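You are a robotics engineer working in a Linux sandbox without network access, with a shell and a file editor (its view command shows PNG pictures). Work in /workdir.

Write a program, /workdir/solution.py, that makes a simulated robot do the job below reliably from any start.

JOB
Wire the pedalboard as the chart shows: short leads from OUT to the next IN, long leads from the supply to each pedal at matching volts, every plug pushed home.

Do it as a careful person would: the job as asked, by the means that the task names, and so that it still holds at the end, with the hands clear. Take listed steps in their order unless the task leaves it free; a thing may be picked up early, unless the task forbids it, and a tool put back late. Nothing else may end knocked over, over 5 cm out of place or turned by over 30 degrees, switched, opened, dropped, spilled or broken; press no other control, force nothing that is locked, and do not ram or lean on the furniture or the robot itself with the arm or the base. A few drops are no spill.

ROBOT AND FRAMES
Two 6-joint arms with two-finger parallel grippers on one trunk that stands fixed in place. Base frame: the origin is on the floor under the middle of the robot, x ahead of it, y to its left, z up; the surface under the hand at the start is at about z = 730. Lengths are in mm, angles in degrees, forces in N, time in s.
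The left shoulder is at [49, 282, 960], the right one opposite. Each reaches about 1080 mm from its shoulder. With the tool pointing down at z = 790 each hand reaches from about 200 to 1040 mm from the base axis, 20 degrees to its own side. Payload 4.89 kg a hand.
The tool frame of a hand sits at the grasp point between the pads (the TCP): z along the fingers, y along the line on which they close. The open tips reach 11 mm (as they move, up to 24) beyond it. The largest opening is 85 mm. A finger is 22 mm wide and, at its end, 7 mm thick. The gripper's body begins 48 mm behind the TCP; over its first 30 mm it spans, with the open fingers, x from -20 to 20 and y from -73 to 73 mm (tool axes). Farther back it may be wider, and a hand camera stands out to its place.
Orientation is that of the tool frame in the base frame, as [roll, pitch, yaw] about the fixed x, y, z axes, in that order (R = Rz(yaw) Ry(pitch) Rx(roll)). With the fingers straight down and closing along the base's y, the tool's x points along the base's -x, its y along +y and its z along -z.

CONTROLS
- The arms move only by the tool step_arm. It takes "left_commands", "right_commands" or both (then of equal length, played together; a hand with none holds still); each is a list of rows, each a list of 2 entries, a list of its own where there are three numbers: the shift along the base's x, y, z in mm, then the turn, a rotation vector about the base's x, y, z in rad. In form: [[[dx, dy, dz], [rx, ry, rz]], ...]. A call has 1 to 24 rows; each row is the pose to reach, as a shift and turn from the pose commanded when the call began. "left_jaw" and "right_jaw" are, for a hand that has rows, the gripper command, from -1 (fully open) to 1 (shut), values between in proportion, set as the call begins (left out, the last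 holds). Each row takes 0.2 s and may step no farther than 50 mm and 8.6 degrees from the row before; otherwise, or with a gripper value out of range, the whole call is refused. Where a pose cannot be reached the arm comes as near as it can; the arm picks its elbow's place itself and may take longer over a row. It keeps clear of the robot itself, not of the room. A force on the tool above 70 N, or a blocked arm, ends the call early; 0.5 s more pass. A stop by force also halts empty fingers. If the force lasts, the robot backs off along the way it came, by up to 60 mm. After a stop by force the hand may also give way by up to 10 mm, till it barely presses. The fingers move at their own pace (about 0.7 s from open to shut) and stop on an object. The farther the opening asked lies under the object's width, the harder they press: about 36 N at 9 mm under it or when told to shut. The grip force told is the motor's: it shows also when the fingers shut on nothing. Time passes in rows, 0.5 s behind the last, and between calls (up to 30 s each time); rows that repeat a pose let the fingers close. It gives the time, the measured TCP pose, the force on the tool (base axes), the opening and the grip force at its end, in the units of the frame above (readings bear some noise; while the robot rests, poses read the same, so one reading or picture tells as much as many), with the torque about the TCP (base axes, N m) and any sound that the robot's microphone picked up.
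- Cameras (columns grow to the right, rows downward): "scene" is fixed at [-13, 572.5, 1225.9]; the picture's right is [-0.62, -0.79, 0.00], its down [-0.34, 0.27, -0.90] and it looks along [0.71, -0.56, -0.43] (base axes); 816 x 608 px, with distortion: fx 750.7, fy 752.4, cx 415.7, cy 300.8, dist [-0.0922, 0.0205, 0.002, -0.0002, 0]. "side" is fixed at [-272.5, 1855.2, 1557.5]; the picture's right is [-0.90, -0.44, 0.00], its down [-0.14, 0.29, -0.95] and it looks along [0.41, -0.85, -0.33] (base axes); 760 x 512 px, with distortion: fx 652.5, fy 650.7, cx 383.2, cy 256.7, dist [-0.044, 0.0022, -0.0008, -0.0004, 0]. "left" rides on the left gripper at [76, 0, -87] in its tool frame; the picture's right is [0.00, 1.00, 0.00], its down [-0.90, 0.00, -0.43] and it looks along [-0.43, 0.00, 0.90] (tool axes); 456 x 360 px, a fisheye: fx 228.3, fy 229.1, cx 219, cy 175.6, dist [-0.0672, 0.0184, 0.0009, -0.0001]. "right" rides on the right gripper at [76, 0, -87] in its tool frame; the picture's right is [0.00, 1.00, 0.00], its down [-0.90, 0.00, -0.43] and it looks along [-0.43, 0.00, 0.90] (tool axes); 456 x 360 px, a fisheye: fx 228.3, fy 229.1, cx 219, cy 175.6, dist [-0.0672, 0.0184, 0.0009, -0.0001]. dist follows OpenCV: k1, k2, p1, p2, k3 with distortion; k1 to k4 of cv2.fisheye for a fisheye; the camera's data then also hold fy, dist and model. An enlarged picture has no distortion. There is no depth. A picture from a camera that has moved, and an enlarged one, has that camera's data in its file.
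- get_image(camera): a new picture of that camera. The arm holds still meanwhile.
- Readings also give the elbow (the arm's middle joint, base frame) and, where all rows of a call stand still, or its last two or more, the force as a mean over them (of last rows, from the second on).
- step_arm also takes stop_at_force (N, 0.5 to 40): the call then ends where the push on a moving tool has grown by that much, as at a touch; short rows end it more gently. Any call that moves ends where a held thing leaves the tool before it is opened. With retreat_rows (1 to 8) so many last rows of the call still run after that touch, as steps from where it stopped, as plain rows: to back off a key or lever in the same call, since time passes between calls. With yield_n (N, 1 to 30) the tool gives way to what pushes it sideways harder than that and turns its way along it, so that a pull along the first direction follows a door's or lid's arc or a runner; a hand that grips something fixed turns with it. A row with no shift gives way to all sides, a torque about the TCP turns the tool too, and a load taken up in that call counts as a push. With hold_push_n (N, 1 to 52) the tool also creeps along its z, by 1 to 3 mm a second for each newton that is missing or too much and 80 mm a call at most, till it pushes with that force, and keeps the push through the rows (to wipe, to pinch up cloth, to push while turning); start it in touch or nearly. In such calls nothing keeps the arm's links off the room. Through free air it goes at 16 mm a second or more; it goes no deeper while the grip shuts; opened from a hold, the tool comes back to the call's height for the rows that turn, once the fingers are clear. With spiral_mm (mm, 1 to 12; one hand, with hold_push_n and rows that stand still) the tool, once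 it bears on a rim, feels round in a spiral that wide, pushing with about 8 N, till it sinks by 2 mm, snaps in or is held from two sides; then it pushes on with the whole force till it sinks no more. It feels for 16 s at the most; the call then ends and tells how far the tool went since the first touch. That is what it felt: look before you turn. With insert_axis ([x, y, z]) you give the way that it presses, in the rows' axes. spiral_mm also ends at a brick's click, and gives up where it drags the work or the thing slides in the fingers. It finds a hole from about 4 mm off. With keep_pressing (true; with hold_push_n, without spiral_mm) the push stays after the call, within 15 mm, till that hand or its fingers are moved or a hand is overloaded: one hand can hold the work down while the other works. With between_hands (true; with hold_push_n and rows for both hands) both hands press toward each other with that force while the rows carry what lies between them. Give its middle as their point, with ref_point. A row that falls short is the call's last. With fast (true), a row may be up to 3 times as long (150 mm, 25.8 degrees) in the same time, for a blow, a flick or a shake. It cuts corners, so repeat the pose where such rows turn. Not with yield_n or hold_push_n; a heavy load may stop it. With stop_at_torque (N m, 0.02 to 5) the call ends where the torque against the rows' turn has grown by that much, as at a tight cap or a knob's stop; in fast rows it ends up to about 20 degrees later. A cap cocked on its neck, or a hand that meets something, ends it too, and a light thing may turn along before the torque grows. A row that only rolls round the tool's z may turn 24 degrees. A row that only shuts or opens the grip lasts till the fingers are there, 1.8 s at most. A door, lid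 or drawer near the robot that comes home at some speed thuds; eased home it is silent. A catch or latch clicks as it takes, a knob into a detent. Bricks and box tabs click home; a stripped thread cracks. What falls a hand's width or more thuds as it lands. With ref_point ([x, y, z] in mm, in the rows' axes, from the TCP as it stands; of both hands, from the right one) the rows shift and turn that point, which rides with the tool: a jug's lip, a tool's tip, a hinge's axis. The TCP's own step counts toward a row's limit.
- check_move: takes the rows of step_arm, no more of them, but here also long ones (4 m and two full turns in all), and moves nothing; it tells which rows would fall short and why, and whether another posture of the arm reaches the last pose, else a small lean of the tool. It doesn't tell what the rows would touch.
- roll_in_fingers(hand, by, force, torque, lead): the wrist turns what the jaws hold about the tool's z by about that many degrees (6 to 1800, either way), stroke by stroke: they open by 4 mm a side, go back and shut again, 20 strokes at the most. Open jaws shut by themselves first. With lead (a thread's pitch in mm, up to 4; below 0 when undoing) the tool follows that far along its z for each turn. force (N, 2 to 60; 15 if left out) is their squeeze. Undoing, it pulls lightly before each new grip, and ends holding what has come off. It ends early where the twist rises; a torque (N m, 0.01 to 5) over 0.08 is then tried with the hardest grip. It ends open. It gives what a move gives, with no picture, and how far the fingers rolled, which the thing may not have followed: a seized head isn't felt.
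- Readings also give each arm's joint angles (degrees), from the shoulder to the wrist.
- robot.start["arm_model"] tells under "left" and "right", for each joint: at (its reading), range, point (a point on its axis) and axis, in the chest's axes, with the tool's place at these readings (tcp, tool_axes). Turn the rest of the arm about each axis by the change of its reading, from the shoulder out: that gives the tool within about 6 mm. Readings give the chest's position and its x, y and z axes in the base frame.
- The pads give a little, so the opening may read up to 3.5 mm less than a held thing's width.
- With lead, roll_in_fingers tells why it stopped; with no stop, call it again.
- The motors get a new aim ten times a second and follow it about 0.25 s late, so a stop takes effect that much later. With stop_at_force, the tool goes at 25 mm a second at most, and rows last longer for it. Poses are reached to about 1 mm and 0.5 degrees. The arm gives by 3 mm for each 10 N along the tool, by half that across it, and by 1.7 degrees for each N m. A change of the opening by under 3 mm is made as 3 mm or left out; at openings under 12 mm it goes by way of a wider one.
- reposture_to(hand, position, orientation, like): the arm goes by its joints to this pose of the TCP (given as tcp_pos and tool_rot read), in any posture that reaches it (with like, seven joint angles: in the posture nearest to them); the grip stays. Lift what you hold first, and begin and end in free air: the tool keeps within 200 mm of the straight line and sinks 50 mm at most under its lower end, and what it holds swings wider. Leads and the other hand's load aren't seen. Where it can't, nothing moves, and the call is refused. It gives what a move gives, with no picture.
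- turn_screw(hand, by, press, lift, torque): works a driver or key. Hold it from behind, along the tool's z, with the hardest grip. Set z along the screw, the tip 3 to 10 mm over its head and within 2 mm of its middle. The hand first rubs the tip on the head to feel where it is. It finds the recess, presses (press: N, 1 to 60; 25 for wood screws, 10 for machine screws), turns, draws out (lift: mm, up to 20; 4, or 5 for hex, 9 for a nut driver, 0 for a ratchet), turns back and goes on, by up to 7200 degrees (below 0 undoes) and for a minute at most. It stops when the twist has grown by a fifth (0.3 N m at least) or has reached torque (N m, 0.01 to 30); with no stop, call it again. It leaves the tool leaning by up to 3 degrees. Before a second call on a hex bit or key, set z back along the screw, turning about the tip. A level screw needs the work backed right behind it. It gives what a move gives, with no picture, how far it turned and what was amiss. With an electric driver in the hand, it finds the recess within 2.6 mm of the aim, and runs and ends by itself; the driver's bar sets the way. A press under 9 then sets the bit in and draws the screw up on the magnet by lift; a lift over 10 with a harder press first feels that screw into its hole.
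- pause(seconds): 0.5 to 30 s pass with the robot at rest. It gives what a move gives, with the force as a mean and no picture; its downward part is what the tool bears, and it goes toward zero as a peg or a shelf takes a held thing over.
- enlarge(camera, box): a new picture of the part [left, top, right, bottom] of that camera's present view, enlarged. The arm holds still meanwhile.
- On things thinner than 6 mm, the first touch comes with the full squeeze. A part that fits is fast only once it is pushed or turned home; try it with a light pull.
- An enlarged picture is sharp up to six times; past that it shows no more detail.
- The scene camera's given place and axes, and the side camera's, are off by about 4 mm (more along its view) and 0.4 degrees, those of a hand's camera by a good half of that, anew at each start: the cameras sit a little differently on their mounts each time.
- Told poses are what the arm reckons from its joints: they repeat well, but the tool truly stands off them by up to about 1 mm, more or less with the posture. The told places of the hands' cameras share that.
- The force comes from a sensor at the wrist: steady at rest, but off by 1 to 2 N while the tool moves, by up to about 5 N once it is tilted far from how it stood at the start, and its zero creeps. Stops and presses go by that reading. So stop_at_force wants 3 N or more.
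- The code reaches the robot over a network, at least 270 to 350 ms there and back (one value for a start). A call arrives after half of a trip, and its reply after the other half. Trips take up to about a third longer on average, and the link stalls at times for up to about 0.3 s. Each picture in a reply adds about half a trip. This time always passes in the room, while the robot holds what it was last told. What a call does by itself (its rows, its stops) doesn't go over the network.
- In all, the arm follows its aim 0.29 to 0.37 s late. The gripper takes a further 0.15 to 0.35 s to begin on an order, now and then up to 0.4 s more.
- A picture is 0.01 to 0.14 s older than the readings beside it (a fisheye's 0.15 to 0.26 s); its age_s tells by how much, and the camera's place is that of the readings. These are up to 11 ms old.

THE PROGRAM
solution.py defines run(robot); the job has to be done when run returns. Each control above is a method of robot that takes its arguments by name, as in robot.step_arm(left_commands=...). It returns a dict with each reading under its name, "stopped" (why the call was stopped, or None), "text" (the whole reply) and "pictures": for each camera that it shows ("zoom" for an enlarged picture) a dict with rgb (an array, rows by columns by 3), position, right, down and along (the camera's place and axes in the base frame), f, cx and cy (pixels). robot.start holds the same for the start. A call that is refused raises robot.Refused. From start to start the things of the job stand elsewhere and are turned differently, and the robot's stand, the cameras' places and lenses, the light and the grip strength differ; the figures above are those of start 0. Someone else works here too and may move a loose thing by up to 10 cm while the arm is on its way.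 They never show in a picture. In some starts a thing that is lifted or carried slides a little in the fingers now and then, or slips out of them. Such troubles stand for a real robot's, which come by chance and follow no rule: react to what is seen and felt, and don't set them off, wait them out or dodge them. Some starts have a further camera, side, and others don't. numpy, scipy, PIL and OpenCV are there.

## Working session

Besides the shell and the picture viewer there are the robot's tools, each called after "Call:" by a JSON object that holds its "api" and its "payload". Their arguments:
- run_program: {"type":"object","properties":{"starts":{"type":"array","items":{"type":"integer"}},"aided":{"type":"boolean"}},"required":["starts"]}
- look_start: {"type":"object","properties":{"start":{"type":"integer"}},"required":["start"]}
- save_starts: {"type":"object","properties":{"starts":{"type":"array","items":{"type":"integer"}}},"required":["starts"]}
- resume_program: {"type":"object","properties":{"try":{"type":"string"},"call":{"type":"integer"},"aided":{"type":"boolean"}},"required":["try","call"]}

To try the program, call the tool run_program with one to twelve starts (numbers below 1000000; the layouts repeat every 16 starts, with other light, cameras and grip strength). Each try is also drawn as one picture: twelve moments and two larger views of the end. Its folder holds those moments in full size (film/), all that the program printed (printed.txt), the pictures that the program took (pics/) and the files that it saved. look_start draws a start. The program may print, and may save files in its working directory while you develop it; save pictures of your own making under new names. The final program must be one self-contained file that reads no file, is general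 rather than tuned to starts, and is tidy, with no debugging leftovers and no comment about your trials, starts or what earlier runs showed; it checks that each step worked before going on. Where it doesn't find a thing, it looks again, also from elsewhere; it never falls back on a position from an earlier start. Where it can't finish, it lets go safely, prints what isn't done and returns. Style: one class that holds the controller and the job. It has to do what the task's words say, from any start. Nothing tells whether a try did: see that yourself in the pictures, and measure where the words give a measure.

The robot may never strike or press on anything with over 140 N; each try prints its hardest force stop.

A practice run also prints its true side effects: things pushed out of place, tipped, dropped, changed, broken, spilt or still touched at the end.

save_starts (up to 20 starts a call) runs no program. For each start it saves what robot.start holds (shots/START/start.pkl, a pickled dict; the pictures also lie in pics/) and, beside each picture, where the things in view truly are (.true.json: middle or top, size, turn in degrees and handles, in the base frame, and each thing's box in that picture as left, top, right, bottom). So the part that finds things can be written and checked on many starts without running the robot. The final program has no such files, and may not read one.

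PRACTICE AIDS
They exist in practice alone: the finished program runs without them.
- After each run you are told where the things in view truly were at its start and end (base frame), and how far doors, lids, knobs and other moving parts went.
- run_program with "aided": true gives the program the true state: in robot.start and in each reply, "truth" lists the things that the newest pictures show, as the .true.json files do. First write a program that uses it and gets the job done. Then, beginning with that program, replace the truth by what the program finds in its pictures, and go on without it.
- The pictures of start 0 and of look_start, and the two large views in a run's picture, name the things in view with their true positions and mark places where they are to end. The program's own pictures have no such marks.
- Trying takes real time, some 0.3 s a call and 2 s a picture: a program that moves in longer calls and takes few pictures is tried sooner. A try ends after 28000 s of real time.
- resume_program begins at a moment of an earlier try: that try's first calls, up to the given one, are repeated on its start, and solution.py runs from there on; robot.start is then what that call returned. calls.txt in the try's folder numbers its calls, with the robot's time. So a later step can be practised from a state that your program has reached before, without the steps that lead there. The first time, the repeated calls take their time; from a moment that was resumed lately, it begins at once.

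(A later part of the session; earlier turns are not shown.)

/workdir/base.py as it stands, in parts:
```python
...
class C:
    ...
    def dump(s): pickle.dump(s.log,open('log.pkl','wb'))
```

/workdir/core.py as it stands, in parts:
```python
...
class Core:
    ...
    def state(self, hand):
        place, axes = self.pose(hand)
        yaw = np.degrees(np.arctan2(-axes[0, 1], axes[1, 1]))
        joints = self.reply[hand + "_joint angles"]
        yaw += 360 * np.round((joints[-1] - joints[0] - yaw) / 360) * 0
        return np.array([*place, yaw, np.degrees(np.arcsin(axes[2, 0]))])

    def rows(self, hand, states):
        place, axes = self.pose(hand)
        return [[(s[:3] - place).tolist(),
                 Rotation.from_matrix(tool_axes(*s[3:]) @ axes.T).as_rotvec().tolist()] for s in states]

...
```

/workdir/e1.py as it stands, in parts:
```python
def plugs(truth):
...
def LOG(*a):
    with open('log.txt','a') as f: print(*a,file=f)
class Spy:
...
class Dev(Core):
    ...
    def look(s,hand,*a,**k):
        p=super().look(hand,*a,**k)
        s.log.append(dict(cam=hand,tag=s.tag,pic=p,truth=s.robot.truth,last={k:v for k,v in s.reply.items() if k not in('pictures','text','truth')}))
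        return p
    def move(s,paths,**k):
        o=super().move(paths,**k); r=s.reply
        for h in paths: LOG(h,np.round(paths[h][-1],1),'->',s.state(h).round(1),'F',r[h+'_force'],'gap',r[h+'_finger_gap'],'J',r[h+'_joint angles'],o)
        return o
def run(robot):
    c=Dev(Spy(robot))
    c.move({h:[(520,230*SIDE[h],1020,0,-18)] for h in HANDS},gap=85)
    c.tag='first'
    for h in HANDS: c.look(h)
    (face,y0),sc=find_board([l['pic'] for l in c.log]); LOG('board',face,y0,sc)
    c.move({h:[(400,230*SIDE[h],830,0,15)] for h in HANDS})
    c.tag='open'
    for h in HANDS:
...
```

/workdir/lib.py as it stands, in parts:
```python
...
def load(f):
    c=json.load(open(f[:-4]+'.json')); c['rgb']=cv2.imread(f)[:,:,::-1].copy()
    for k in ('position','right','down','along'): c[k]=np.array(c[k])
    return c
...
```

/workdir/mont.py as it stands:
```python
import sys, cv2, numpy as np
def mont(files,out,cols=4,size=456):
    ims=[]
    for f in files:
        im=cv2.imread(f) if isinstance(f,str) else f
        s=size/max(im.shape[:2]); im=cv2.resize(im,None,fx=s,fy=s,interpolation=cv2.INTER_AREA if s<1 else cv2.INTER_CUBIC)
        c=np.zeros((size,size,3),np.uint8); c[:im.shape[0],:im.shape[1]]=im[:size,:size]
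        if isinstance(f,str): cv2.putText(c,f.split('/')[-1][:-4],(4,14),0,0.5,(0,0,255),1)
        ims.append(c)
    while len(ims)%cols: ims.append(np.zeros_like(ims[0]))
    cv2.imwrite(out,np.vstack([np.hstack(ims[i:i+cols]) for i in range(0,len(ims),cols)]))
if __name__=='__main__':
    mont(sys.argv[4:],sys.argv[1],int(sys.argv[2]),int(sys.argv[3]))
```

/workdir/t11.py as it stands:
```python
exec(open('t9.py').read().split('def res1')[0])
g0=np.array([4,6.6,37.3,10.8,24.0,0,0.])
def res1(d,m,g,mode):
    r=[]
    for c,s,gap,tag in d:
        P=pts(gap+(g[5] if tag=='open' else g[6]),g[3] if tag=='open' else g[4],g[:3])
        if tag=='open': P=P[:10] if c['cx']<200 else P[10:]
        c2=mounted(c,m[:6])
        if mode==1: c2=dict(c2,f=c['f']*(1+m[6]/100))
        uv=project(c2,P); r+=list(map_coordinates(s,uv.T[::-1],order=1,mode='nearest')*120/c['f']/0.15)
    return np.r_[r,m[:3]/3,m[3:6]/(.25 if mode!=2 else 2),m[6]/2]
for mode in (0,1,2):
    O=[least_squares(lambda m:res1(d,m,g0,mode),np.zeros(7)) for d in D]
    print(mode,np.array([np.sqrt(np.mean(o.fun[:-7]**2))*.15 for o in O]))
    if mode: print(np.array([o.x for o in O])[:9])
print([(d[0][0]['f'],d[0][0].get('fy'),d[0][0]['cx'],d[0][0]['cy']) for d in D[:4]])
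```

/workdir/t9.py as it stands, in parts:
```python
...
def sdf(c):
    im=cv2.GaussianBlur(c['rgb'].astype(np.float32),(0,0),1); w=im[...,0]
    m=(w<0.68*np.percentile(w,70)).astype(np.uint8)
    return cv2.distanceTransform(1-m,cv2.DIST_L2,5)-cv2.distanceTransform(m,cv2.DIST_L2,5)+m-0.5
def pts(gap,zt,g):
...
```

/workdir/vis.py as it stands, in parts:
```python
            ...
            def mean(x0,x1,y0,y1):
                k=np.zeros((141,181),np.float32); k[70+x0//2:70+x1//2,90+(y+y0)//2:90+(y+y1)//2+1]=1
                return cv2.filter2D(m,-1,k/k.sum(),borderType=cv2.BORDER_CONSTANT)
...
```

```bash
cd /workdir; sed -i 's/    return cv2.distanceTransform(1-m,cv2.DIST_L2,5)-cv2.distanceTransform(m,cv2.DIST_L2,5)+m-0.5/    return cv2.GaussianBlur((cv2.distanceTransform(1-m,cv2.DIST_L2,5)-cv2.distanceTransform(m,cv2.DIST_L2,5)+m-0.5).astype(float),(0,0),1)/' t9.py; python3 t9.py | head -6; python3 t11.py | head -11
```

```text
[ 5.2   6.45 37.46 10.99 24.2  -0.03  0.15]
[ 0.34 -0.29 -0.23  0.02  0.01 -0.  ] [2.04 1.51 2.68 0.1  0.1  0.11]
[-0.09  0.12  0.   -0.01  0.02  0.02 -0.   -0.01  0.04  0.   -0.09  0.07 -0.01 -0.02 -0.01 -0.01  0.   -0.03 -0.01 -0.01 -0.05  0.07  0.01  0.01  0.    0.02  0.03  0.02
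 -0.01  0.   -0.07  0.07 -0.01 -0.01 -0.02 -0.02  0.    0.02 -0.06  0.03]
[0.06 0.05 0.03 0.03 0.05 0.03 0.03 0.06 0.04 0.04 0.05 0.05 0.02 0.03 0.04 0.03 0.03 0.05 0.05 0.03 0.04 0.05 0.05 0.05 0.06 0.07 0.07 0.05 0.06 0.06 0.05 0.04 0.06
 0.06 0.05 0.06 0.07 0.05 0.06 0.06]
0 [0.14 0.15 0.13 0.13 0.12 0.12 0.09 0.12 0.11 0.12 0.09 0.11 0.13 0.12 0.12 0.15 0.12 0.12]
1 [0.14 0.15 0.12 0.12 0.11 0.12 0.09 0.12 0.1  0.12 0.29 0.1  0.11 0.12 0.39 0.14 0.12 0.11]
[[-1.99  0.74  0.31  0.01  0.37  0.18  1.58]
 [ 1.08 -0.99 -0.98  0.13  0.3  -0.04  1.13]
 [ 0.72 -0.04 -0.87 -0.09  0.43 -0.03  1.67]
 [ 1.48  0.17  1.05  0.03  0.32 -0.07  1.75]
 [-2.21  2.    1.6  -0.13  0.25  0.19  1.51]
 [-1.01 -1.97 -0.58  0.2   0.15  0.04  1.01]
 [ 0.75 -2.11  0.13  0.03  0.12 -0.12  0.89]
 [ 3.73  0.33 -1.52  0.16  0.29 -0.03  1.19]
 [-0.89  2.5  -1.46 -0.11  0.25 -0.03  1.19]]
```

```bash
cd /workdir
python3 - <<'E'
s=open('e1.py').read()
s=s[:s.index('def run(robot)')]+'''
import time
def run(robot):
    c=Dev(Spy(robot)); face=673; h='left'
    def show(col):
        c.look(h); LOG(col,[(p[1].round(),np.degrees(np.arctan2(p[2][1],p[2][0])).round()) for p in plugs(c.robot.truth) if p[0]==col])
    def drag(q,col,F,d):
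        t=time.time()
        c.move({h:[(*q[:2],860),(*q[:2],775)]},gap=0,rest=3)
        c.move({h:[(*q[:2],750)]},step=3,stop_at_force=4)
        z=c.state(h)[2]
        c.move({h:[(q[0]+d[0],q[1]+d[1],z)]},step=10,hold_push_n=F)
        LOG(c.reply['text'][:300]); c.look(h)
        c.move({h:[(q[0]+d[0],q[1]+d[1],900)]}); show(col); LOG('real',time.time()-t,'sim',c.reply['time_s'])
    c.move({'right':[(380,-380,1000)],h:[(600,150,900)]}); show('red')
    drag([652,127],'red',5,(-90,0))
    T=robot.start['truth']
    drag([t for t in T if t['name']=='yellow power lead'][0]['centre'],'yellow',5,(-90,0))
    c.move({h:[(380,380,1000)]}); h='right'
    c.move({h:[(600,-150,900)]}); show('purple')
    drag([651,-135],'purple',8,(-90,0))
    c.move({h:[(450,-300,900)]},stop_at_force=8); LOG(c.reply['time_s'])
    t=time.time(); c.move({h:[(450,100,900)]},stop_at_force=8); LOG('real',time.time()-t,c.reply['time_s'])
    t=time.time(); c.move({h:[(450,-300,900)]}); LOG('real',time.time()-t,c.reply['time_s'])
    for y in (150,170,178,-150,-170):
        LOG(y,robot.check_move(right_commands=c.rows(h,[np.array([600,0,800,y/2,0]),np.array([600,0,800,y,0])]))['text'])
    pickle.dump(c.log,open('log.pkl','wb'))
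'''
s=s.replace("s.state(h).round(1),'F',r[h+'_force'],'gap',r[h+'_finger_gap'],'J',r[h+'_joint angles'],o)","s.state(h).round(1).tolist(),'F',r[h+'_force'],'gap',r[h+'_finger_gap'],(o or '')[:60])")
open('e2.py','w').write(s)
E
cat core.py e2.py > solution.py
```

```text
(no output)
```

Call:
{"api": "run_program", "payload": {"starts": [17], "aided": true}}

```text
start 17: the program ran to its end; ended at 74 s after 31 calls; force stops 0; side effects: none; picture: runs/010_start17/film.png
truly, at the start (base frame, mm): red patch lead middle [666.0, 234.0, 733.0]; red patch plug middle [680.0, 351.0, 737.0], turned 89.0 degrees; red patch plug middle [653.0, 117.0, 737.0], turned 88.0 degrees; purple patch lead middle [666.0, -191.0, 733.0]; purple patch plug middle [645.0, -75.0, 737.0], turned 105.0 degrees; purple patch plug middle [686.0, -307.0, 737.0], turned 106.0 degrees; black power lead middle [578.0, -57.0, 732.0]; black power plug middle [551.0, 187.0, 736.0], turned 97.0 degrees; black power plug middle [606.0, -301.0, 736.0], turned 86.0 degrees; white power lead middle [555.0, 53.0, 732.0]; white power plug middle [557.0, 299.0, 736.0], turned 31.0 degrees; white power plug middle [552.0, -193.0, 736.0], turned 86.0 degrees; yellow power lead middle [531.0, -123.0, 732.0]; yellow power plug middle [501.0, 120.0, 736.0], turned 99.0 degrees; yellow power plug middle [560.0, -367.0, 736.0], turned 109.0 degrees; wiring chart middle [903.0, 81.0, 863.0], turned -89.0 degrees
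truly, at the end (base frame, mm): red patch lead middle [665.0, 234.0, 733.0]; red patch plug middle [680.0, 351.0, 737.0], turned 86.0 degrees; red patch plug middle [648.0, 117.0, 737.0], turned 84.0 degrees; purple patch lead middle [596.0, -182.0, 733.0]; purple patch plug middle [563.0, -71.0, 737.0], turned 102.0 degrees; purple patch plug middle [663.0, -278.0, 737.0], turned 129.0 degrees; black power lead middle [565.0, -57.0, 732.0]; black power plug middle [550.0, 187.0, 736.0], turned 95.0 degrees; black power plug middle [605.0, -298.0, 736.0], turned -6.0 degrees; white power lead middle [552.0, 53.0, 732.0]; white power plug middle [557.0, 299.0, 736.0], turned 71.0 degrees; white power plug middle [552.0, -193.0, 736.0], turned 100.0 degrees; yellow power lead middle [476.0, -120.0, 732.0]; yellow power plug middle [498.0, 114.0, 736.0], turned 71.0 degrees; yellow power plug middle [553.0, -342.0, 736.0], turned 134.0 degrees
```

```bash
cd /workdir; cut -c1-260 runs/010_start17/log.txt | grep -v '^time_s\|^left_\|^right_'
```

```text
right [ 380 -380 1000] -> [379.9, -379.3, 999.5, 0.0, 0.0] F [0.4, -0.5, -0.4] gap 85.1 
left [600 150 900] -> [599.8, 150.2, 900.1, 0.0, 0.0] F [0.3, -0.2, -0.2] gap 85.1 
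red [(array([679., 341., 737.]), np.float64(85.0)), (array([654., 127., 737.]), np.float64(-95.0))]
left [652 127 775] -> [652.1, 126.9, 775.6, 0.1, -0.1] F [0.1, 0.2, 0.5] gap 0.0 
left [652 127 750] -> [651.6, 127.1, 767.5, 0.1, -0.1] F [0.1, -0.3, 1.0] gap 0.0 stopped in row 5 (left hand): the force on the tool changed 
left [562.  127.  767.5] -> [563.3, 126.6, 756.9, 0.1, -0.3] F [1.7, -0.3, 2.6] gap 0.0 
left [562 127 900] -> [561.2, 127.7, 898.4, 0.1, 0.4] F [0.2, -0.3, -0.4] gap 0.0 
red [(array([679., 341., 737.]), np.float64(83.0)), (array([649., 127., 737.]), np.float64(-99.0))]
real 8.016756534576416 sim 12.6
left [ 531. -123.  775.] -> [531.5, -123.9, 775.0, -0.4, 0.2] F [0.2, 0.2, 0.1] gap 0.0 
left [ 531. -123.  750.] -> [531.1, -123.4, 756.9, -0.0, 0.0] F [-0.4, 0.1, 2.3] gap 0.0 stopped in row 10 (left hand): the force on the tool changed
left [ 441.  -123.   756.9] -> [442.5, -123.1, 756.6, -0.0, -0.3] F [3.5, 1.3, 6.8] gap 0.0 
left [ 441. -123.  900.] -> [439.6, -122.6, 897.6, -0.0, 0.0] F [0.1, -0.3, -0.4] gap 0.0 
yellow [(array([498., 114., 736.]), np.float64(76.0)), (array([ 553., -342.,  736.]), np.float64(-61.0))]
real 10.865528106689453 sim 24.8
left [ 380  380 1000] -> [379.7, 379.2, 999.9, 0.0, 0.2] F [0.1, 0.0, -0.2] gap 0.0 
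right [ 600 -150  900] -> [599.5, -149.5, 900.0, 0.0, 0.1] F [-0.2, -0.8, 0.0] gap 85.1 
purple [(array([647., -85., 737.]), np.float64(101.0)), (array([ 684., -297.,  737.]), np.float64(-79.0))]
right [ 651 -135  775] -> [651.4, -135.5, 775.4, 0.0, 0.0] F [-0.4, -0.3, -0.1] gap 0.0 
right [ 651 -135  750] -> [651.5, -135.6, 758.1, 0.0, 0.0] F [0.2, -0.3, 0.5] gap 0.0 stopped in row 9 (right hand): the force on the tool changed
right [ 561.  -135.   758.1] -> [563.5, -134.5, 757.6, -0.1, -0.6] F [4.8, -1.3, 8.0] gap 0.0 
right
right [ 561 -135  900] -> [557.9, -134.9, 895.7, -0.1, 0.5] F [-0.7, -0.5, -0.6] gap 0.0 
purple [(array([565., -81., 737.]), np.float64(99.0)), (array([ 656., -271.,  737.]), np.float64(-47.0))]
real 12.209946393966675 sim 42.8
right [ 450 -300  900] -> [450.3, -300.0, 899.7, -0.1, 0.1] F [-0.2, -0.3, -0.2] gap 0.0 
52.3
right [450 100 900] -> [449.5, 100.0, 900.5, 0.4, -0.2] F [-0.1, -1.1, 0.2] gap 0.0 
real 8.615573406219482 69.5
right [ 450 -300  900] -> [450.0, -300.5, 899.4, -0.0, 0.2] F [0.0, -0.1, -0.1] gap 0.0 
real 1.9660804271697998 72.8
150 every row is in reach
170 every row is in reach
178 every row is in reach
-150 every row is in reach
-170 right hand would fall short: row 2 (row 2: joint 6 at its end (1 is at the shoulder); short by 1.0 mm and 21.0 degrees; another posture of the arm reaches the last pose)
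```

```bash
cd /workdir
cat > sol.py <<'E'
"""Wire a pedalboard with two arms, guided by the cameras on the hands.

Lengths are in mm, angles in degrees and forces in N, in the robot's base frame.
A hand's state is (x, y, z, yaw, pitch): fingers down, its camera behind them,
looking along yaw. The sockets face the robot, so plugs go in along +x.
"""
from types import SimpleNamespace

import cv2
import numpy as np
from scipy.ndimage import gaussian_filter, gaussian_filter1d, map_coordinates
from scipy.optimize import least_squares
from scipy.spatial.transform import Rotation

SIDE = {"left": 1.0, "right": -1.0}
OTHER = {"left": "right", "right": "left"}

# The gripper. OUTLINE rows: height over the tips, half width beyond the pad, half depth.
OPEN = 85.0
TIPS = 24.2
TIPS_OPEN = 11.0
OUTLINE = [(0, 6.5, 11), (6, 14.5, 11), (20, 14.5, 11), (40, 14.5, 13), (47, 30, 15),
           (57, 36, 15), (76, 46, 20)]
# Points on a finger's silhouette in its own camera, from the middle of the pad's lower edge.
FINGER = np.array([(10.2, 2.5, -2.5), (11, 6.45, -6.2), (11, 6.45, -9.2), (-11, 0, -8.2),
                   (-11, 0, -20), (-11, 0, -32), (-11, 1.5, -37.5), (0, 0, 0)])

# The leads: a square body with a pin before it and a tapered sleeve behind it.
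PATCH = SimpleNamespace(body=28.0, width=14.0, pin=30.0, pin_radius=3.15, sleeve_radius=3.8,
                        cable=170.0, cable_radius=2.5)
POWER = SimpleNamespace(body=24.0, width=12.0, pin=10.0, pin_radius=2.3, sleeve_radius=3.2,
                        cable=450.0, cable_radius=2.0)
SLEEVE = 10.0
LEADS = {"red": PATCH, "purple": PATCH, "black": POWER, "white": POWER, "yellow": POWER}
GRIP_BEHIND_FRONT = 17.0

# The board: each unit's place to the left of the middle pedal, and its sockets from there.
UNITS = {
    "DRIVE": (120.0, {"IN": 30.0, "12 V": 0.0, "OUT": -30.0}),
    "CHORUS": (0.0, {"IN": 30.0, "9 V": 0.0, "OUT": -30.0}),
    "DELAY": (-120.0, {"IN": 30.0, "18 V": 0.0, "OUT": -30.0}),
    "POWER": (-254.0, {"9 V": 35.0, "12 V": 0.0, "18 V": -35.0}),
}
SOCKET_HEIGHT = 41.0
PEDAL_HEIGHT = 59.0
# Solid parts as (front, back, right, left, height), from the sockets' face and the middle pedal.
SOLIDS = [(-2, 135, -331, 192, 22), (0, 120, -316, 166, PEDAL_HEIGHT), (30, 120, -166, 166, 77)]

# The chart.
SHORT_RUNS = [(("DRIVE", "OUT"), ("CHORUS", "IN")), (("CHORUS", "OUT"), ("DELAY", "IN"))]
LONG_RUNS = [(("POWER", "9 V"), ("CHORUS", "9 V")), (("POWER", "12 V"), ("DRIVE", "12 V")),
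             (("POWER", "18 V"), ("DELAY", "18 V"))]

# The map of the table at 1 mm a cell: its corner from the board, and its size.
MAP_CORNER = np.array([-430.0, -600.0])
MAP_SIZE = (550, 1150)

HOVER = 118.0
CARRY = 88.0
SEAT_FORCE = 27.0
ATTEMPTS = 9


class PedalboardWiring:
    """Finds the board and the leads, and plugs the leads in one end at a time."""

    def __init__(self, robot):
        self.robot = robot
        self.reply = robot.start
        self.table = 730.0
        self.board = None
        self.touch = {}
        self.units = {hand: {} for hand in SIDE}
        self.seated = {}
        self.layers = {colour: np.zeros(MAP_SIZE, np.float32) for colour in LEADS}
        self.plugs = []
        self.mount = {}
        for hand in SIDE:
            place, axes = self.pose(hand)
            picture = robot.start["pictures"][hand]
            view = np.array([picture[name] for name in ("right", "down", "along")])
            self.mount[hand] = ((picture["position"] - place) @ axes, view @ axes)

    # ------------------------------------------------------------------ geometry

    @staticmethod
    def turn(yaw, pitch=0.0):
        """Rotation that faces along yaw; a positive pitch dips the front."""
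        return Rotation.from_euler("yz", [pitch, yaw], degrees=True).as_matrix()

    @staticmethod
    def wrap(angle):
        return (angle + 180.0) % 360.0 - 180.0

    @staticmethod
    def ramp(value, low, high):
        return np.clip((value - low) / (high - low), 0.0, 1.0)

    @staticmethod
    def grid(origin, first, second, shape):
        """Points of a plane: origin + i * first + j * second."""
        i, j = np.indices(shape)[..., None]
        return np.asarray(origin, float) + i * np.asarray(first) + j * np.asarray(second)

    def socket_place(self, socket, hand=None):
        """A socket's mouth, as the given hand measured it if it did."""
        unit, name = socket
        offset, sockets = UNITS[unit]
        x, y = self.units.get(hand, {}).get(unit, self.board + [0.0, offset])
        return np.array([x, y + sockets[name], self.touch.get(hand, self.table) + SOCKET_HEIGHT])

    def solids(self):
        """Boxes (front, back, right, left, height) of the board and of the seated plugs."""
        face, middle = self.board
        boxes = [np.add(box, [face, face, middle, middle, 0]) for box in SOLIDS]
        for socket, colour in self.seated.items():
            kind, (x, y, _) = LEADS[colour], self.socket_place(socket)
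            half = kind.width / 2
            boxes.append(np.array([x - kind.body - SLEEVE, x, y - half, y + half, SOCKET_HEIGHT + half]))
        return boxes

    def has_room(self, place, yaw, gap, tips=0.0):
        """Whether the gripper fits beside the solids with its tips that high over the table."""
        steps = np.linspace(-1, 1, 9)
        points = np.array([(depth * a, (gap / 2 + width) * b, height + tips)
                           for height, width, depth in OUTLINE for a in (-1, 0, 1) for b in steps])
        x, y, z = (points @ self.turn(yaw).T + [*place, 0.0]).T
        margin = 3.0
        return not any(((x > front - margin) & (x < back + margin) & (y > right - margin)
                        & (y < left + margin) & (z < height + margin)).any()
                       for front, back, right, left, height in self.solids())

    def anchor(self, colour):
        """Where a lead's cable leaves its seated plug, or None while both ends are loose."""
        for socket, seated in self.seated.items():
            if seated == colour:
                return self.socket_place(socket)[:2] - [LEADS[colour].body + SLEEVE, 0.0]
        return None

    def within_tether(self, colour, place):
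        """The nearest place to which a lead's loose plug can be taken without pulling."""
        place, anchor = np.asarray(place, float), self.anchor(colour)
        if anchor is None:
            return place
        distance = np.linalg.norm(place - anchor)
        return anchor + (place - anchor) * min(1.0, (LEADS[colour].cable - 5.0) / distance)

    # -------------------------------------------------------------------- motion

    def pose(self, hand):
        axes = Rotation.from_euler("xyz", self.reply[hand + "_tool_rot"], degrees=True)
        return np.array(self.reply[hand + "_tcp_pos"]), axes.as_matrix()

    def state(self, hand):
        place, axes = self.pose(hand)
        yaw, pitch = np.degrees([np.arctan2(-axes[0, 1], axes[1, 1]), np.arcsin(axes[2, 0])])
        return np.array([*place, yaw, pitch])

    def gap(self, hand):
        return self.reply[hand + "_finger_gap"]

    def track(self, hand, path, step, swing):
        """States from the present one through a path, at most step and swing apart."""
        states = [self.state(hand)]
        for goal in path:
            goal = np.r_[goal, 0.0, 0.0][:5]
            change = goal - states[-1]
            count = max(np.linalg.norm(change[:3]) / step, np.linalg.norm(change[3:]) / swing, 1)
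            states.extend(np.linspace(states[-1], goal, int(np.ceil(count)) + 1)[1:])
        return states[1:]

    def rows(self, hand, states):
        place, axes = self.pose(hand)
        turns = [self.turn(*state[3:]) @ np.diag([-1.0, 1.0, -1.0]) @ axes.T for state in states]
        return [[(state[:3] - place).tolist(), Rotation.from_matrix(turn).as_rotvec().tolist()]
                for state, turn in zip(states, turns)]

    def move(self, paths, gap=None, step=45.0, rest=1, **options):
        """Take each hand along its path. False if the move was stopped on the way."""
        tracks = {hand: self.track(hand, path, step, 7.5) for hand, path in paths.items()}
        length = max(map(len, tracks.values()))
        for first in range(0, length, 20):
            rows = list(range(first, min(first + 20, length)))
            rows += rows[-1:] * rest
            for hand, track in tracks.items():
                options[hand + "_commands"] = self.rows(hand, [track[min(i, len(track) - 1)] for i in rows])
                if gap is not None:
                    options[hand + "_jaw"] = 1.0 - 2.0 * gap / OPEN
            self.reply = self.robot.step_arm(**options)
            if self.reply["stopped"]:
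                return False
        return True

    def stay(self, hand, rows, gap=None, **options):
        """Hold a hand's pose for some rows, to work its fingers or to press."""
        options[hand + "_commands"] = [[[0.0] * 3] * 2] * rows
        if gap is not None:
            options[hand + "_jaw"] = 1.0 - 2.0 * gap / OPEN
        self.reply = self.robot.step_arm(**options)

    def reaches(self, hand, path):
        states = self.track(hand, path, 600.0, 80.0)
        reply = self.robot.check_move(**{hand + "_commands": self.rows(hand, states)})
        return not any("fall short" in name for name in reply)

    def lifted(self, hand, height):
        """The present state, raised to at least that height over the table."""
        state = self.state(hand)
        state[2] = max(state[2], self.table + height)
        return state

    def parked(self, hand):
        return (380.0, 380.0 * SIDE[hand], self.table + 270.0)

    def send(self, hand, state, gap=OPEN):
        """Bring an empty hand to a state over the work while the other one makes way."""
        other = OTHER[hand]
        self.move({hand: [self.lifted(hand, HOVER), state],
                   other: [self.lifted(other, HOVER), self.parked(other)]}, gap)
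        return np.linalg.norm(self.state(hand)[:3] - state[:3]) < 5.0

    # ------------------------------------------------------------------ pictures

    def look(self, hand, point=None, half=0):
        """A picture from a hand: the whole view, or enlarged round a point."""
        place, axes = self.pose(hand)
        position, view = self.mount[hand]
        camera = {"position": place + axes @ position, "view": view @ axes.T}
        if point is None:
            return {**self.robot.get_image(camera=hand)["pictures"][hand], **camera}
        whole = {**self.robot.start["pictures"][hand], **camera}
        size = np.array(whole["rgb"].shape[1::-1])
        u, v = np.clip(self.project(whole, point), half, size - half).astype(int).tolist()
        reply = self.robot.enlarge(camera=hand, box=[u - half, v - half, u + half, v + half])
        return {**reply["pictures"]["zoom"], **camera}

    @staticmethod
    def project(picture, points):
        x, y, z = np.moveaxis((points - picture["position"]) @ picture["view"].T, -1, 0)
        if picture.get("model") == "fisheye":
            radius = np.hypot(x, y) + 1e-9
            angle = np.arctan2(radius, z)
            scale = angle * np.polyval([*picture["dist"][::-1], 1.0], angle ** 2) / radius
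        else:
            scale = 1.0 / np.maximum(z, 1e-3)
        return np.stack([picture["cx"] + picture["f"] * x * scale,
                         picture["cy"] + picture.get("fy", picture["f"]) * y * scale], -1)

    def sample(self, picture, points, blur=0.6):
        """The colours at a grid of points, and which of them lie in the picture."""
        pixels = self.project(picture, points).astype(np.float32)
        seen = ((pixels > 1) & (pixels < np.array(picture["rgb"].shape[1::-1]) - 2)).all(-1)
        image = cv2.GaussianBlur(picture["rgb"].astype(np.float32), (0, 0), blur)
        return cv2.remap(image, pixels, None, cv2.INTER_LINEAR, borderMode=cv2.BORDER_REPLICATE), seen

    @staticmethod
    def tint(colours, background):
        """Redness, blueness and brightness against a background, whatever the light."""
        red, green, blue = np.moveaxis(np.log((colours + 4.0) / (background + 4.0)), -1, 0)
        return red - green, blue - green, green

    # --------------------------------------------------------------- calibration

    def calibrate_cameras(self):
        """Fit each camera's mount to the outline of its own fingers over the table."""
        views = {hand: [] for hand in SIDE}
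        for gap, tips, aims in ((OPEN, TIPS_OPEN, (-46.0, 46.0)), (20.0, TIPS, (0.0,))):
            self.move({hand: [(400.0, 230.0 * side, self.table + 130.0, 0.0, 15.0)]
                       for hand, side in SIDE.items()}, gap, rest=4)
            for hand in SIDE:
                place, axes = self.pose(hand)
                finger = FINGER + [0.0, self.gap(hand) / 2, tips]
                both = np.r_[finger, finger * [1, -1, 1]]
                for aim in aims:
                    picture = self.look(hand, place + axes @ [0.0, aim, tips - 17.0], 50)
                    views[hand].append((picture, both[both[:, 1] * aim >= 0]))
        return all([self.fit_mount(hand, views[hand]) for hand in SIDE])

    def fit_mount(self, hand, views):
        position, view = self.mount[hand]
        fields = []
        for picture, _ in views:
            red = gaussian_filter(picture["rgb"][..., 0].astype(float), 1.0)
            dark = (red < 0.68 * np.percentile(red, 70)).astype(np.uint8)
            signed = (cv2.distanceTransform(1 - dark, cv2.DIST_L2, 5)
                      - cv2.distanceTransform(dark, cv2.DIST_L2, 5) + dark - 0.5)
            fields.append(gaussian_filter(signed.astype(float), 1.0) * 120.0 / picture["f"])

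        def mount(change):
            return position + change[:3], view @ Rotation.from_rotvec(change[3:], degrees=True).as_matrix()

        def misfit(change):
            camera = dict(zip(("position", "view"), mount(change)))
            errors = [map_coordinates(field, self.project({**picture, **camera}, points).T[::-1],
                                      order=1, mode="nearest")
                      for (picture, points), field in zip(views, fields)]
            return np.r_[np.concatenate(errors) / 0.15, change[:3] / 3.0, change[3:] / 0.25]

        rough = least_squares(misfit, np.zeros(6), loss="soft_l1", f_scale=5.0)
        fit = least_squares(misfit, rough.x, loss="cauchy")
        self.mount[hand] = mount(fit.x)
        return np.percentile(np.abs(fit.fun[:-6]), 75) < 1.5

    def find_board(self):
        """Find the row of the orange, the blue and the green pedal."""
        for x, spread, pitch in ((520.0, 230.0, -18.0), (600.0, 180.0, -25.0), (440.0, 300.0, -10.0)):
            self.move({hand: [self.lifted(hand, 250.0), (x, spread * side, self.table + 290.0, 0.0, pitch)]
                       for hand, side in SIDE.items()}, OPEN)
            points = self.grid([480.0, -400.0, self.table + PEDAL_HEIGHT], [2, 0, 0], [0, 2, 0], (280, 450))
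            score = np.mean([self.match_pedals(self.look(hand), points) for hand in SIDE], 0)
            if score.max() > 0.3:
                self.board = points[np.unravel_index(score.argmax(), score.shape)][:2]
                return True
        return False

    def match_pedals(self, picture, points):
        """For each point, how well the pedals' tops fit with the middle one's front there."""
        colours, seen = self.sample(picture, points)
        red, blue, _ = self.tint(colours, np.median(picture["rgb"][20:110, 130:330], (0, 1)))
        tops = {"DRIVE": self.ramp(red, 0.15, 0.3) * self.ramp(blue, -0.1, -0.3),
                "CHORUS": self.ramp(red, -0.2, -0.4) * self.ramp(blue, 0.35, 0.55),
                "DELAY": self.ramp(red, -0.3, -0.5) * self.ramp(blue, 0.25, 0.05)}

        def share(mask, front, back, right, left):
            kernel = np.zeros((141, 181), np.float32)
            kernel[70 + front // 2:70 + back // 2, 90 + right // 2:91 + left // 2] = 1
            return cv2.filter2D(mask, -1, kernel / kernel.sum(), borderType=cv2.BORDER_CONSTANT)

        score = 0.0
        for unit, top in tops.items():
            y, top = int(UNITS[unit][0]), (top * seen).astype(np.float32)
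            far_edge = np.where(points[..., 1] + y > picture["position"][1],
                                share(top, 40, 118, y + 36, y + 44) - share(top, 40, 118, y + 46, y + 56),
                                share(top, 40, 118, y - 44, y - 36) - share(top, 40, 118, y - 56, y - 46))
            back_edge = share(top, 108, 118, y - 44, y + 44) - share(top, 118, 128, y - 44, y + 44)
            score += (2 * share(top, 0, 118, y - 44, y + 44) + far_edge + back_edge) / 12
        return score

    def feel_table(self, hand):
        """Touch a bare spot of the table to learn its height as this hand reckons it."""
        spots = [self.board + [x, y * SIDE[hand] - 60.0] for x in (-260, -300, -340) for y in (120, 200, 280)]
        for spot in sorted(spots, key=self.crowding)[:3]:
            self.send(hand, np.array([*spot, self.table + HOVER]), 20.0)
            self.move({hand: [(*spot, self.table + TIPS + 16.0)]})
            touched = not self.move({hand: [(*spot, self.table + TIPS - 12.0)]}, step=2.5, stop_at_force=4)
            height = self.state(hand)[2] - TIPS
            self.move({hand: [self.lifted(hand, HOVER)]})
            if touched and abs(height - self.table) < 8.0:
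                self.touch[hand] = height
                return True
        return False

    def measure_sockets(self, hand):
        """Look closely at every unit that this hand reaches, from where it will plug in."""
        error = np.zeros(2)
        for unit in list(UNITS)[::-1] if hand == "right" else UNITS:
            guess = self.board + [0.0, UNITS[unit][0]] + error
            for back, height in ((55.0, 82.0), (75.0, 95.0), (40.0, 100.0)):
                state = np.array([guess[0] - back, guess[1], self.table + height])
                if not self.reaches(hand, [state]) or not self.send(hand, state):
                    break
                mouth = np.array([*guess, self.touch[hand] + SOCKET_HEIGHT])
                found = self.match_sockets(self.look(hand, mouth, 70), unit, mouth)
                if found is not None:
                    self.units[hand][unit] = found
                    error += found - guess
                    break

    def match_sockets(self, picture, unit, mouth):
        """The middle of a unit's row of sockets, from the outer two; None if they don't show."""
        cell, eye = 0.25, picture["position"]
        half = max(UNITS[unit][1].values())
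        radius = np.hypot(*(np.indices((65, 65)) - 32)) * cell
        if unit == "POWER":
            pattern, window = (radius > 5.8) + 0.5 * np.exp(-((radius - 3.2) / 0.5) ** 2), radius < 7.8
        else:
            pattern, window = radius > 4.1, radius < 6.2
        pattern = gaussian_filter(pattern.astype(np.float32), 1.0)
        for reach in (12.0, 3.0):
            places, scores = [], []
            for side in (half, -half):
                size = int(2 * reach / cell) + 65
                points = self.grid(mouth + [0.0, side - reach - 8.0, -reach - 8.0],
                                   [0, cell, 0], [0, 0, cell], (size, size))
                image = self.sample(picture, points)[0].mean(-1)
                match = cv2.matchTemplate(image, pattern, cv2.TM_CCOEFF_NORMED, mask=window.astype(np.float32))
                match = gaussian_filter(np.nan_to_num(match, posinf=0.0, neginf=0.0), 1.0)
                i, j = np.unravel_index(match.argmax(), match.shape)
                ray = points[i + 32, j + 32] - eye
                places.append(eye + ray * (mouth[2] - eye[2]) / ray[2])
                scores.append(match.max())
            mouth = np.mean(places, 0)
        if min(scores) < 0.5 or np.linalg.norm(places[0] - places[1] - [0.0, 2 * half, 0.0]) > 2.5:
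            return None
        return mouth[:2]

    # ----------------------------------------------------------- finding the leads

    def cell(self, place):
        return np.asarray(place) - self.board - MAP_CORNER

    def read_map(self, layer, places):
        return map_coordinates(layer, np.moveaxis(self.cell(places), -1, 0), order=1)

    def crowding(self, place, but=None):
        """How much of the table round a place is covered by leads."""
        square = self.grid(place - 36.0, [2, 0], [0, 2], (37, 37))
        return sum(self.read_map(layer, square).mean() for colour, layer in self.layers.items() if colour != but)

    def in_clear_sight(self, picture, points):
        """Which points neither the open gripper nor a solid hides from the camera."""
        eye = picture["position"]
        x, y, z = np.moveaxis((points - eye) @ picture["view"].T, -1, 0)
        clear = (np.hypot(x, y) < 1.35 * z) & ((y < 0.1 * z) | ((np.abs(x) < 0.26 * z) & (y < 0.5 * z)))
        for front, back, right, left, height in self.solids():
            low = 0.0 if back > self.board[0] + 50.0 else SOCKET_HEIGHT - 8.0
            for level in np.linspace(low, height, 6):
                part = (eye[2] - self.table - level) / (eye[2] - points[0, 0, 2])
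                x, y = (eye[i] + (points[..., i] - eye[i]) * part for i in (0, 1))
                clear &= (x < front - 1) | (x > back + 1) | (y < right - 2) | (y > left + 2)
        return clear

    def lead_layers(self, colours, clear):
        """For each lead, how surely each cell shows it, judged against the table round it."""
        filled = np.where(clear[..., None], colours, np.median(colours[clear], 0))
        red, blue, light = self.tint(colours, cv2.medianBlur(filled.astype(np.uint8), 61).astype(np.float32))
        layers = {"red": self.ramp(red, 0.15, 0.4) * self.ramp(blue, 0.6, 0.45),
                  "purple": self.ramp(blue, 0.36, 0.55) * self.ramp(red, -0.1, 0.0) * self.ramp(red - blue, 0.0, -0.2),
                  "yellow": self.ramp(blue, -0.14, -0.34) * self.ramp(red, 0.3, 0.15)}
        plain = 1.0 - np.max(list(layers.values()), 0)
        grey = self.ramp(blue - red, 0.1, 0.24) * self.ramp(red, 0.05, -0.02)
        layers["white"] = plain * grey * self.ramp(light, -0.1, 0.05)
        layers["black"] = plain * np.maximum(grey * self.ramp(light, -0.15, -0.35), self.ramp(light, -0.75, -1.05))
        return {colour: (layer * clear).astype(np.float32) for colour, layer in layers.items()}

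    def scan(self, picture, centre, reach):
        """Enter a picture into the map round a centre; gives the plugs that lie there."""
        low = np.clip(self.cell(centre) - reach, 0, MAP_SIZE).astype(int)
        high = np.clip(self.cell(centre) + reach, 0, MAP_SIZE).astype(int)
        origin = self.board + MAP_CORNER + low
        points = self.grid([*origin, self.table + 6.5], [1, 0, 0], [0, 1, 0], tuple(high - low))
        drop = picture["position"][2] - self.table
        colours, seen = self.sample(picture, points, max(0.4, 0.35 * picture["f"] / drop))
        clear = seen & self.in_clear_sight(picture, points)
        if clear.sum() < 2000:
            return []
        plugs = []
        for colour, layer in self.lead_layers(colours, clear).items():
            np.copyto(self.layers[colour][low[0]:high[0], low[1]:high[1]], layer, where=clear)
            plugs += self.match_plugs(colour, layer, origin, picture["position"])
        return plugs

    def match_plugs(self, colour, layer, origin, eye):
        """Fit a plug's outline wherever a layer is thicker than a cable."""
        layer = np.pad(layer, 50)
        thick = cv2.GaussianBlur(layer, (0, 0), 4.5)
        plugs = []
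        while len(plugs) < 5 and thick.max() > 0.45:
            i, j = np.unravel_index(thick.argmax(), thick.shape)
            cv2.circle(thick, (int(j), int(i)), 18, 0, -1)
            window = layer[i - 48:i + 49, j - 48:j + 49]
            if window.shape != (97, 97):
                continue
            place = origin + [i - 50, j - 50]
            slant = (place - eye[:2]) / (eye[2] - self.table)

            def fit(heading):
                match = cv2.matchTemplate(window, self.plug_pattern(LEADS[colour], heading, slant), cv2.TM_CCORR)
                return match.max(), heading, np.unravel_index(match.argmax(), match.shape)

            heading = max(map(fit, range(-180, 180, 10)))[1]
            score, heading, shift = max(map(fit, range(heading - 8, heading + 9, 2)))
            plugs.append(SimpleNamespace(colour=colour, place=place + shift - 10, heading=self.wrap(heading),
                                         score=score - 0.1 * np.linalg.norm(slant)))
        return [plug for plug in plugs if plug.score > 0.45]

    def plug_pattern(self, kind, heading, slant):
        """Weights that sum to about one over a lying plug, seen at a slant, and its cable."""
        axes, fine = self.turn(heading)[:2, :2], 8

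        def draw(back, front, half, height=0.0):
            corners = np.array([(s, t) for s in (back, front) for t in (-half, half)]) @ axes.T
            corners = np.r_[corners + slant * height / 2, corners - slant * height / 2]
            hull = cv2.convexHull(np.round((corners[:, ::-1] + 38) * fine).astype(np.int32))
            return cv2.fillConvexPoly(np.zeros((77, 77), np.uint8), hull, 255, cv2.LINE_AA, 3) / 255.0

        end, half = kind.body / 2, kind.width / 2
        body = draw(-end + 0.7, end - 0.7, half - 0.7, kind.width - 2)
        tail = draw(-end - 20, -end, 1.0) * (1 - body)
        rim = draw(-end - 3.5, end + 3.5, half + 3.5, kind.width - 2) * (1 - body)
        rim *= 1 - draw(-end - 20, 0, 4.5)
        beyond = draw(end + 11, end + 21, 2.0)
        parts = ((0.8, body), (0.3, tail), (-0.6, rim), (-0.2, beyond))
        return sum(weight * part / part.sum() for weight, part in parts).astype(np.float32)

    def survey(self, viewpoint=0):
        """Look over the table with both hands and list the loose plugs."""
        back, shift, spread, height = ((90, -50, 220, 235), (40, -50, 330, 210), (190, -50, 150, 220))[viewpoint]
        face, middle = self.board
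        self.move({hand: [self.lifted(hand, HOVER), (face - back, middle + shift + spread * side, self.table + height)]
                   for hand, side in SIDE.items()}, OPEN)
        found = []
        for hand, side in SIDE.items():
            place = self.state(hand)[:3]
            for towards in (-side, side):
                picture = self.look(hand, np.array([place[0], place[1] + 125.0 * towards, self.table]), 80)
                found += self.scan(picture, place[:2] + [-60.0, 190.0 * towards], np.array([300, 240]))
        self.plugs = []
        for plug in sorted(found, key=lambda plug: -plug.score):
            same = self.loose(plug.colour)
            wanted = 2 - list(self.seated.values()).count(plug.colour)
            if len(same) < wanted and all(np.linalg.norm(plug.place - other.place) > 20.0 for other in same):
                self.plugs.append(plug)

    def loose(self, colour):
        return [plug for plug in self.plugs if plug.colour == colour]

    def find_ends(self, colour):
        """A lead's loose plugs, looked for from elsewhere too until all of them show."""
        wanted = 2 - list(self.seated.values()).count(colour)
        best = []
        for viewpoint in range(3):
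            self.survey(viewpoint)
            best = max(best, self.loose(colour), key=len)
            if len(best) == wanted:
                break
        return best
E
cat > off.py <<'E'
import pickle,glob,importlib,numpy as np
from sol import *
from lib import save
from mont import mont
from t7 import plugs as tplugs
np.set_printoptions(precision=2,suppress=True,linewidth=170)
class Fake: pass
def make(L):
    r=Fake(); r.start=dict(L[0]['last'],pictures={'left':L[0]['pic'],'right':L[1]['pic']}); return PedalboardWiring(r)
def cam(w,l):
    w.reply=l['last']; p,R=w.pose(l['cam']); m,v=w.mount[l['cam']]
    return {**l['pic'],'position':p+R@m,'view':v@R.T}
def calib(w,L):
    for h in SIDE:
        V=[]
        for l in L:
            if l['cam']==h and l['tag'] in('open','narrow'):
                f=FINGER+[0,l['last'][h+'_finger_gap']/2,11 if l['tag']=='open' else 24.2]; b=np.r_[f,f*[1,-1,1]]
                aim=0 if l['tag']=='narrow' else (1 if l['pic']['cx']<200 else -1)
                V.append((l['pic'],b[b[:,1]*aim>=0]))
        assert w.fit_mount(h,V)
E
cat > t12.py <<'E'
from off import *
import time
ims=[]
for f in sorted(glob.glob('runs/009_*/log.pkl')):
    L=pickle.load(open(f,'rb')); w=make(L); calib(w,L)
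    pts=w.grid([480.0,-400.0,789],[2,0,0],[0,2,0],(280,450)); sc=np.mean([w.match_pedals(cam(w,l),pts) for l in L[:2]],0)
    w.board=pts[np.unravel_index(sc.argmax(),sc.shape)][:2]; out=[]
    for l in L:
        if l['tag']!='socket': continue
        p=cam(w,l); u=min(UNITS,key=lambda u:abs(w.board[1]+UNITS[u][0]-p['position'][1]))
        r=w.match_sockets(p,u,np.array([w.board[0],w.board[1]+UNITS[u][0],771.]))
        out.append(l['cam'][0]+u[:2]+('None' if r is None else '%.1f,%.1f'%(r[0],r[1]-UNITS[u][0])))
        if r is not None and u=='CHORUS': b=r
    print(f[9:16],w.board,*out); w.board=b
    T=tplugs(L[8]['truth']+L[11]['truth'])
    for name,sel in (('fish',[L[8],L[11]]),('zoom',[L[9],L[10],L[13],L[12]]),('hover',[l for l in L if l['tag']=='hover'])):
        F=[]; t=time.time()
        for l in sel:
            p=cam(w,l); F+=w.scan(p,p['position'][:2],np.array([300,430]) if name!='hover' else 170)
        E=[];miss=[]; used=set()
        for col,c,d in {(t[0],round(t[1][1]/20)):t for t in T}.values():
            m=[q for q in F if q.colour==col and np.linalg.norm(q.place-c[:2])<15]; used|={id(q) for q in m}
            if not m:
                if name!='hover': miss.append((col,(c[:2]-b).round().tolist()))
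                continue
            q=max(m,key=lambda q:q.score); E.append([np.linalg.norm(q.place-c[:2]),abs(w.wrap(q.heading-np.degrees(np.arctan2(d[1],d[0])))),q.score])
        E=np.array(E); print('  ',name,len(E),'err',E[:,0].max().round(1),E[:,1].max().round(),'minscore',E[:,2].min().round(2),'miss',miss,'false',[(q.colour,(q.place-b).round().tolist(),round(float(q.score),2)) for q in F if id(q) not in used],round(time.time()-t,1))
        if name=='zoom':
            C={'red':(0,0,255),'purple':(255,0,160),'black':(0,200,0),'white':(255,255,255),'yellow':(0,255,255)}
            ims.append(np.clip(sum(w.layers[c][...,None]*C[c] for c in C),0,255).astype(np.uint8)[::-1,::-1][50:400,100:1100])
cv2.imwrite('v/a.png',np.vstack([np.hstack(ims[i:i+2]) for i in range(0,8,2)]))
E
python3 t12.py
```

```text
start18 [716.  90.] lDR722.9,92.0 lCH723.0,91.9 lDE722.7,92.3 lPO723.2,92.0 rPO723.8,92.0 rDE723.6,92.1 rCH723.7,91.8 rDR723.8,91.9
   fish 10 err 7.0 3.0 minscore 0.45 miss [] false [('red', [-87.0, 35.0], 0.54), ('purple', [-55.0, -177.0], 0.53), ('yellow', [-107.0, -225.0], 0.46), ('white', [-31.0, -105.0], 0.51), ('yellow', [-119.0, 113.0], 0.57), ('yellow', [-111.0, -274.0], 0.62), ('yellow', [-104.0, -230.0], 0.58), ('white', [-30.0, -83.0], 0.49), ('white', [-25.0, -100.0], 0.49)] 1.5
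   zoom 10 err 2.3 4.0 minscore 0.77 miss [] false [('red', [-62.0, 83.0], 0.46), ('red', [-85.0, 40.0], 0.49), ('purple', [-56.0, -173.0], 0.62)] 1.6
   hover 7 err 2.0 2.0 minscore 0.56 miss [] false [('red', [-83.0, 34.0], 0.58)] 0.7
start19 [770.  -8.] lDR774.4,-7.7 lCH774.5,-8.0 lDE775.0,-7.8 rPO774.6,-7.7 rDE774.2,-7.9 rCH773.7,-7.8 rDR773.9,-7.7
   fish 10 err 2.8 6.0 minscore 0.68 miss [] false [('purple', [-62.0, -179.0], 0.55), ('purple', [-46.0, -221.0], 0.47)] 1.1
   zoom 9 err 7.8 6.0 minscore 0.49 miss [('black', [-125.0, 170.0])] false [('purple', [-62.0, -174.0], 0.64), ('black', [-120.0, 154.0], 0.61), ('red', [-24.0, 233.0], 0.49), ('red', [-48.0, 62.0], 0.65), ('purple', [-44.0, -223.0], 0.48), ('purple', [-34.0, -243.0], 0.47), ('yellow', [-162.0, -259.0], 0.67)] 1.4
   hover 6 err 1.5 2.0 minscore 0.51 miss [] false [('black', [-24.0, -291.0], 0.62)] 0.6
start21 [816.  90.] lDR823.4,92.0 lCH823.8,91.9 lDE823.6,91.9 rPO824.9,91.3 rDE824.8,91.3 rCH825.1,91.1
   fish 10 err 4.9 3.0 minscore 0.56 miss [] false [('purple', [-49.0, -156.0], 0.55), ('yellow', [-54.0, 80.0], 0.48), ('yellow', [-42.0, 120.0], 0.66)] 1.2
   zoom 10 err 7.1 3.0 minscore 0.82 miss [] false [('red', [-52.0, 46.0], 0.46)] 1.3
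   hover 6 err 4.3 3.0 minscore 0.91 miss [] false [('yellow', [-40.0, 124.0], 0.75)] 0.6
start23 [718.  90.] lDR723.2,92.4 lCH722.8,92.1 lDE723.2,92.2 lPO723.4,92.4 rPO723.7,92.0 rDE723.0,91.7 rCH723.8,92.0 rDR723.4,91.9
   fish 10 err 4.6 4.0 minscore 0.55 miss [] false [('purple', [-62.0, -190.0], 0.58), ('white', [-54.0, 23.0], 0.51), ('red', [-67.0, 51.0], 0.59), ('yellow', [-249.0, -369.0], 0.64), ('yellow', [-251.0, -351.0], 0.57), ('white', [-31.0, -75.0], 0.49), ('white', [-31.0, -75.0], 0.5), ('white', [-21.0, -94.0], 0.5), ('black', [-13.0, 93.0], 0.46)] 1.3
   zoom 10 err 2.4 5.0 minscore 0.69 miss [] false [('red', [-38.0, 114.0], 0.45), ('red', [-33.0, 148.0], 0.48), ('purple', [-62.0, -186.0], 0.58), ('red', [-20.0, 189.0], 0.5), ('red', [-6.0, 214.0], 0.51), ('purple', [-39.0, -254.0], 0.46)] 1.4
   hover 7 err 1.9 4.0 minscore 0.79 miss [] false [] 0.6
start25 [768.  38.] lDR773.6,42.1 lCH773.5,42.1 lDE773.9,41.8 rPO773.0,41.2 rDE772.7,41.2 rCH772.8,41.5 rDR773.2,41.4
   fish 10 err 2.8 3.0 minscore 0.7 miss [] false [('purple', [-73.0, -187.0], 0.57), ('yellow', [-213.0, 134.0], 0.58), ('yellow', [-213.0, 120.0], 0.56), ('yellow', [-218.0, 75.0], 0.54), ('yellow', [-220.0, -284.0], 0.6), ('yellow', [-225.0, -266.0], 0.59), ('yellow', [-224.0, -229.0], 0.56)] 1.3
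   zoom 10 err 2.7 179.0 minscore 0.48 miss [] false [('purple', [-73.0, -183.0], 0.64), ('yellow', [-216.0, 150.0], 0.62)] 1.2
   hover 5 err 1.7 3.0 minscore 0.93 miss [] false [] 0.6
start27 [768.  92.] lDR773.2,92.5 lCH773.3,92.7 lDE773.1,92.6 lPO773.5,92.5 rPO774.0,92.0 rDE773.7,91.8 rCH773.7,92.0
   fish 10 err 3.3 5.0 minscore 0.64 miss [] false [('purple', [-44.0, -146.0], 0.54)] 1.1
   zoom 10 err 1.7 5.0 minscore 0.89 miss [] false [('red', [-21.0, 152.0], 0.48)] 1.3
   hover 5 err 1.7 3.0 minscore 0.9 miss [] false [] 0.5
start29 [718.  90.] lDR723.1,92.6 lCH723.2,92.7 lDE723.5,92.4 lPO723.7,92.6 rPO723.7,92.0 rDE723.4,91.9 rCH723.6,91.9 rDR723.2,92.1
   fish 9 err 2.1 5.0 minscore 0.7 miss [('black', [25.0, -393.0])] false [('red', [-33.0, -35.0], 0.56), ('purple', [-85.0, -80.0], 0.6), ('red', [-47.0, 138.0], 0.51), ('red', [-47.0, 138.0], 0.52), ('white', [-32.0, 57.0], 0.54)] 1.2
   zoom 8 err 9.2 4.0 minscore 0.57 miss [('purple', [-42.0, -272.0]), ('black', [25.0, -393.0])] false [('red', [-43.0, 78.0], 0.48), ('purple', [-85.0, -77.0], 0.67), ('purple', [-46.0, -257.0], 0.66), ('black', [-99.0, 63.0], 0.55)] 1.4
   hover 6 err 1.1 2.0 minscore 0.91 miss [] false [] 0.6
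start31 [670.  90.] lDR673.2,92.2 lCH673.4,91.9 lDE673.4,92.2 lPO673.8,92.1 rPO674.2,91.9 rDE674.0,91.9 rCH673.9,92.0 rDR673.7,91.9
   fish 9 err 3.1 7.0 minscore 0.66 miss [('red', [48.0, 313.0])] false [('red', [-18.0, 172.0], 0.47), ('purple', [-101.0, -123.0], 0.62), ('yellow', [-134.0, -404.0], 0.59), ('white', [-49.0, 93.0], 0.48), ('white', [-50.0, 95.0], 0.46)] 1.3
   zoom 9 err 2.2 179.0 minscore 0.59 miss [('red', [48.0, 313.0])] false [('red', [-21.0, 147.0], 0.49), ('purple', [-101.0, -120.0], 0.67), ('purple', [-85.0, -152.0], 0.47), ('purple', [-51.0, -294.0], 0.65)] 1.2
   hover 6 err 1.0 3.0 minscore 0.91 miss [] false [('red', [-27.0, 134.0], 0.7), ('purple', [-52.0, -281.0], 0.48)] 0.6
```

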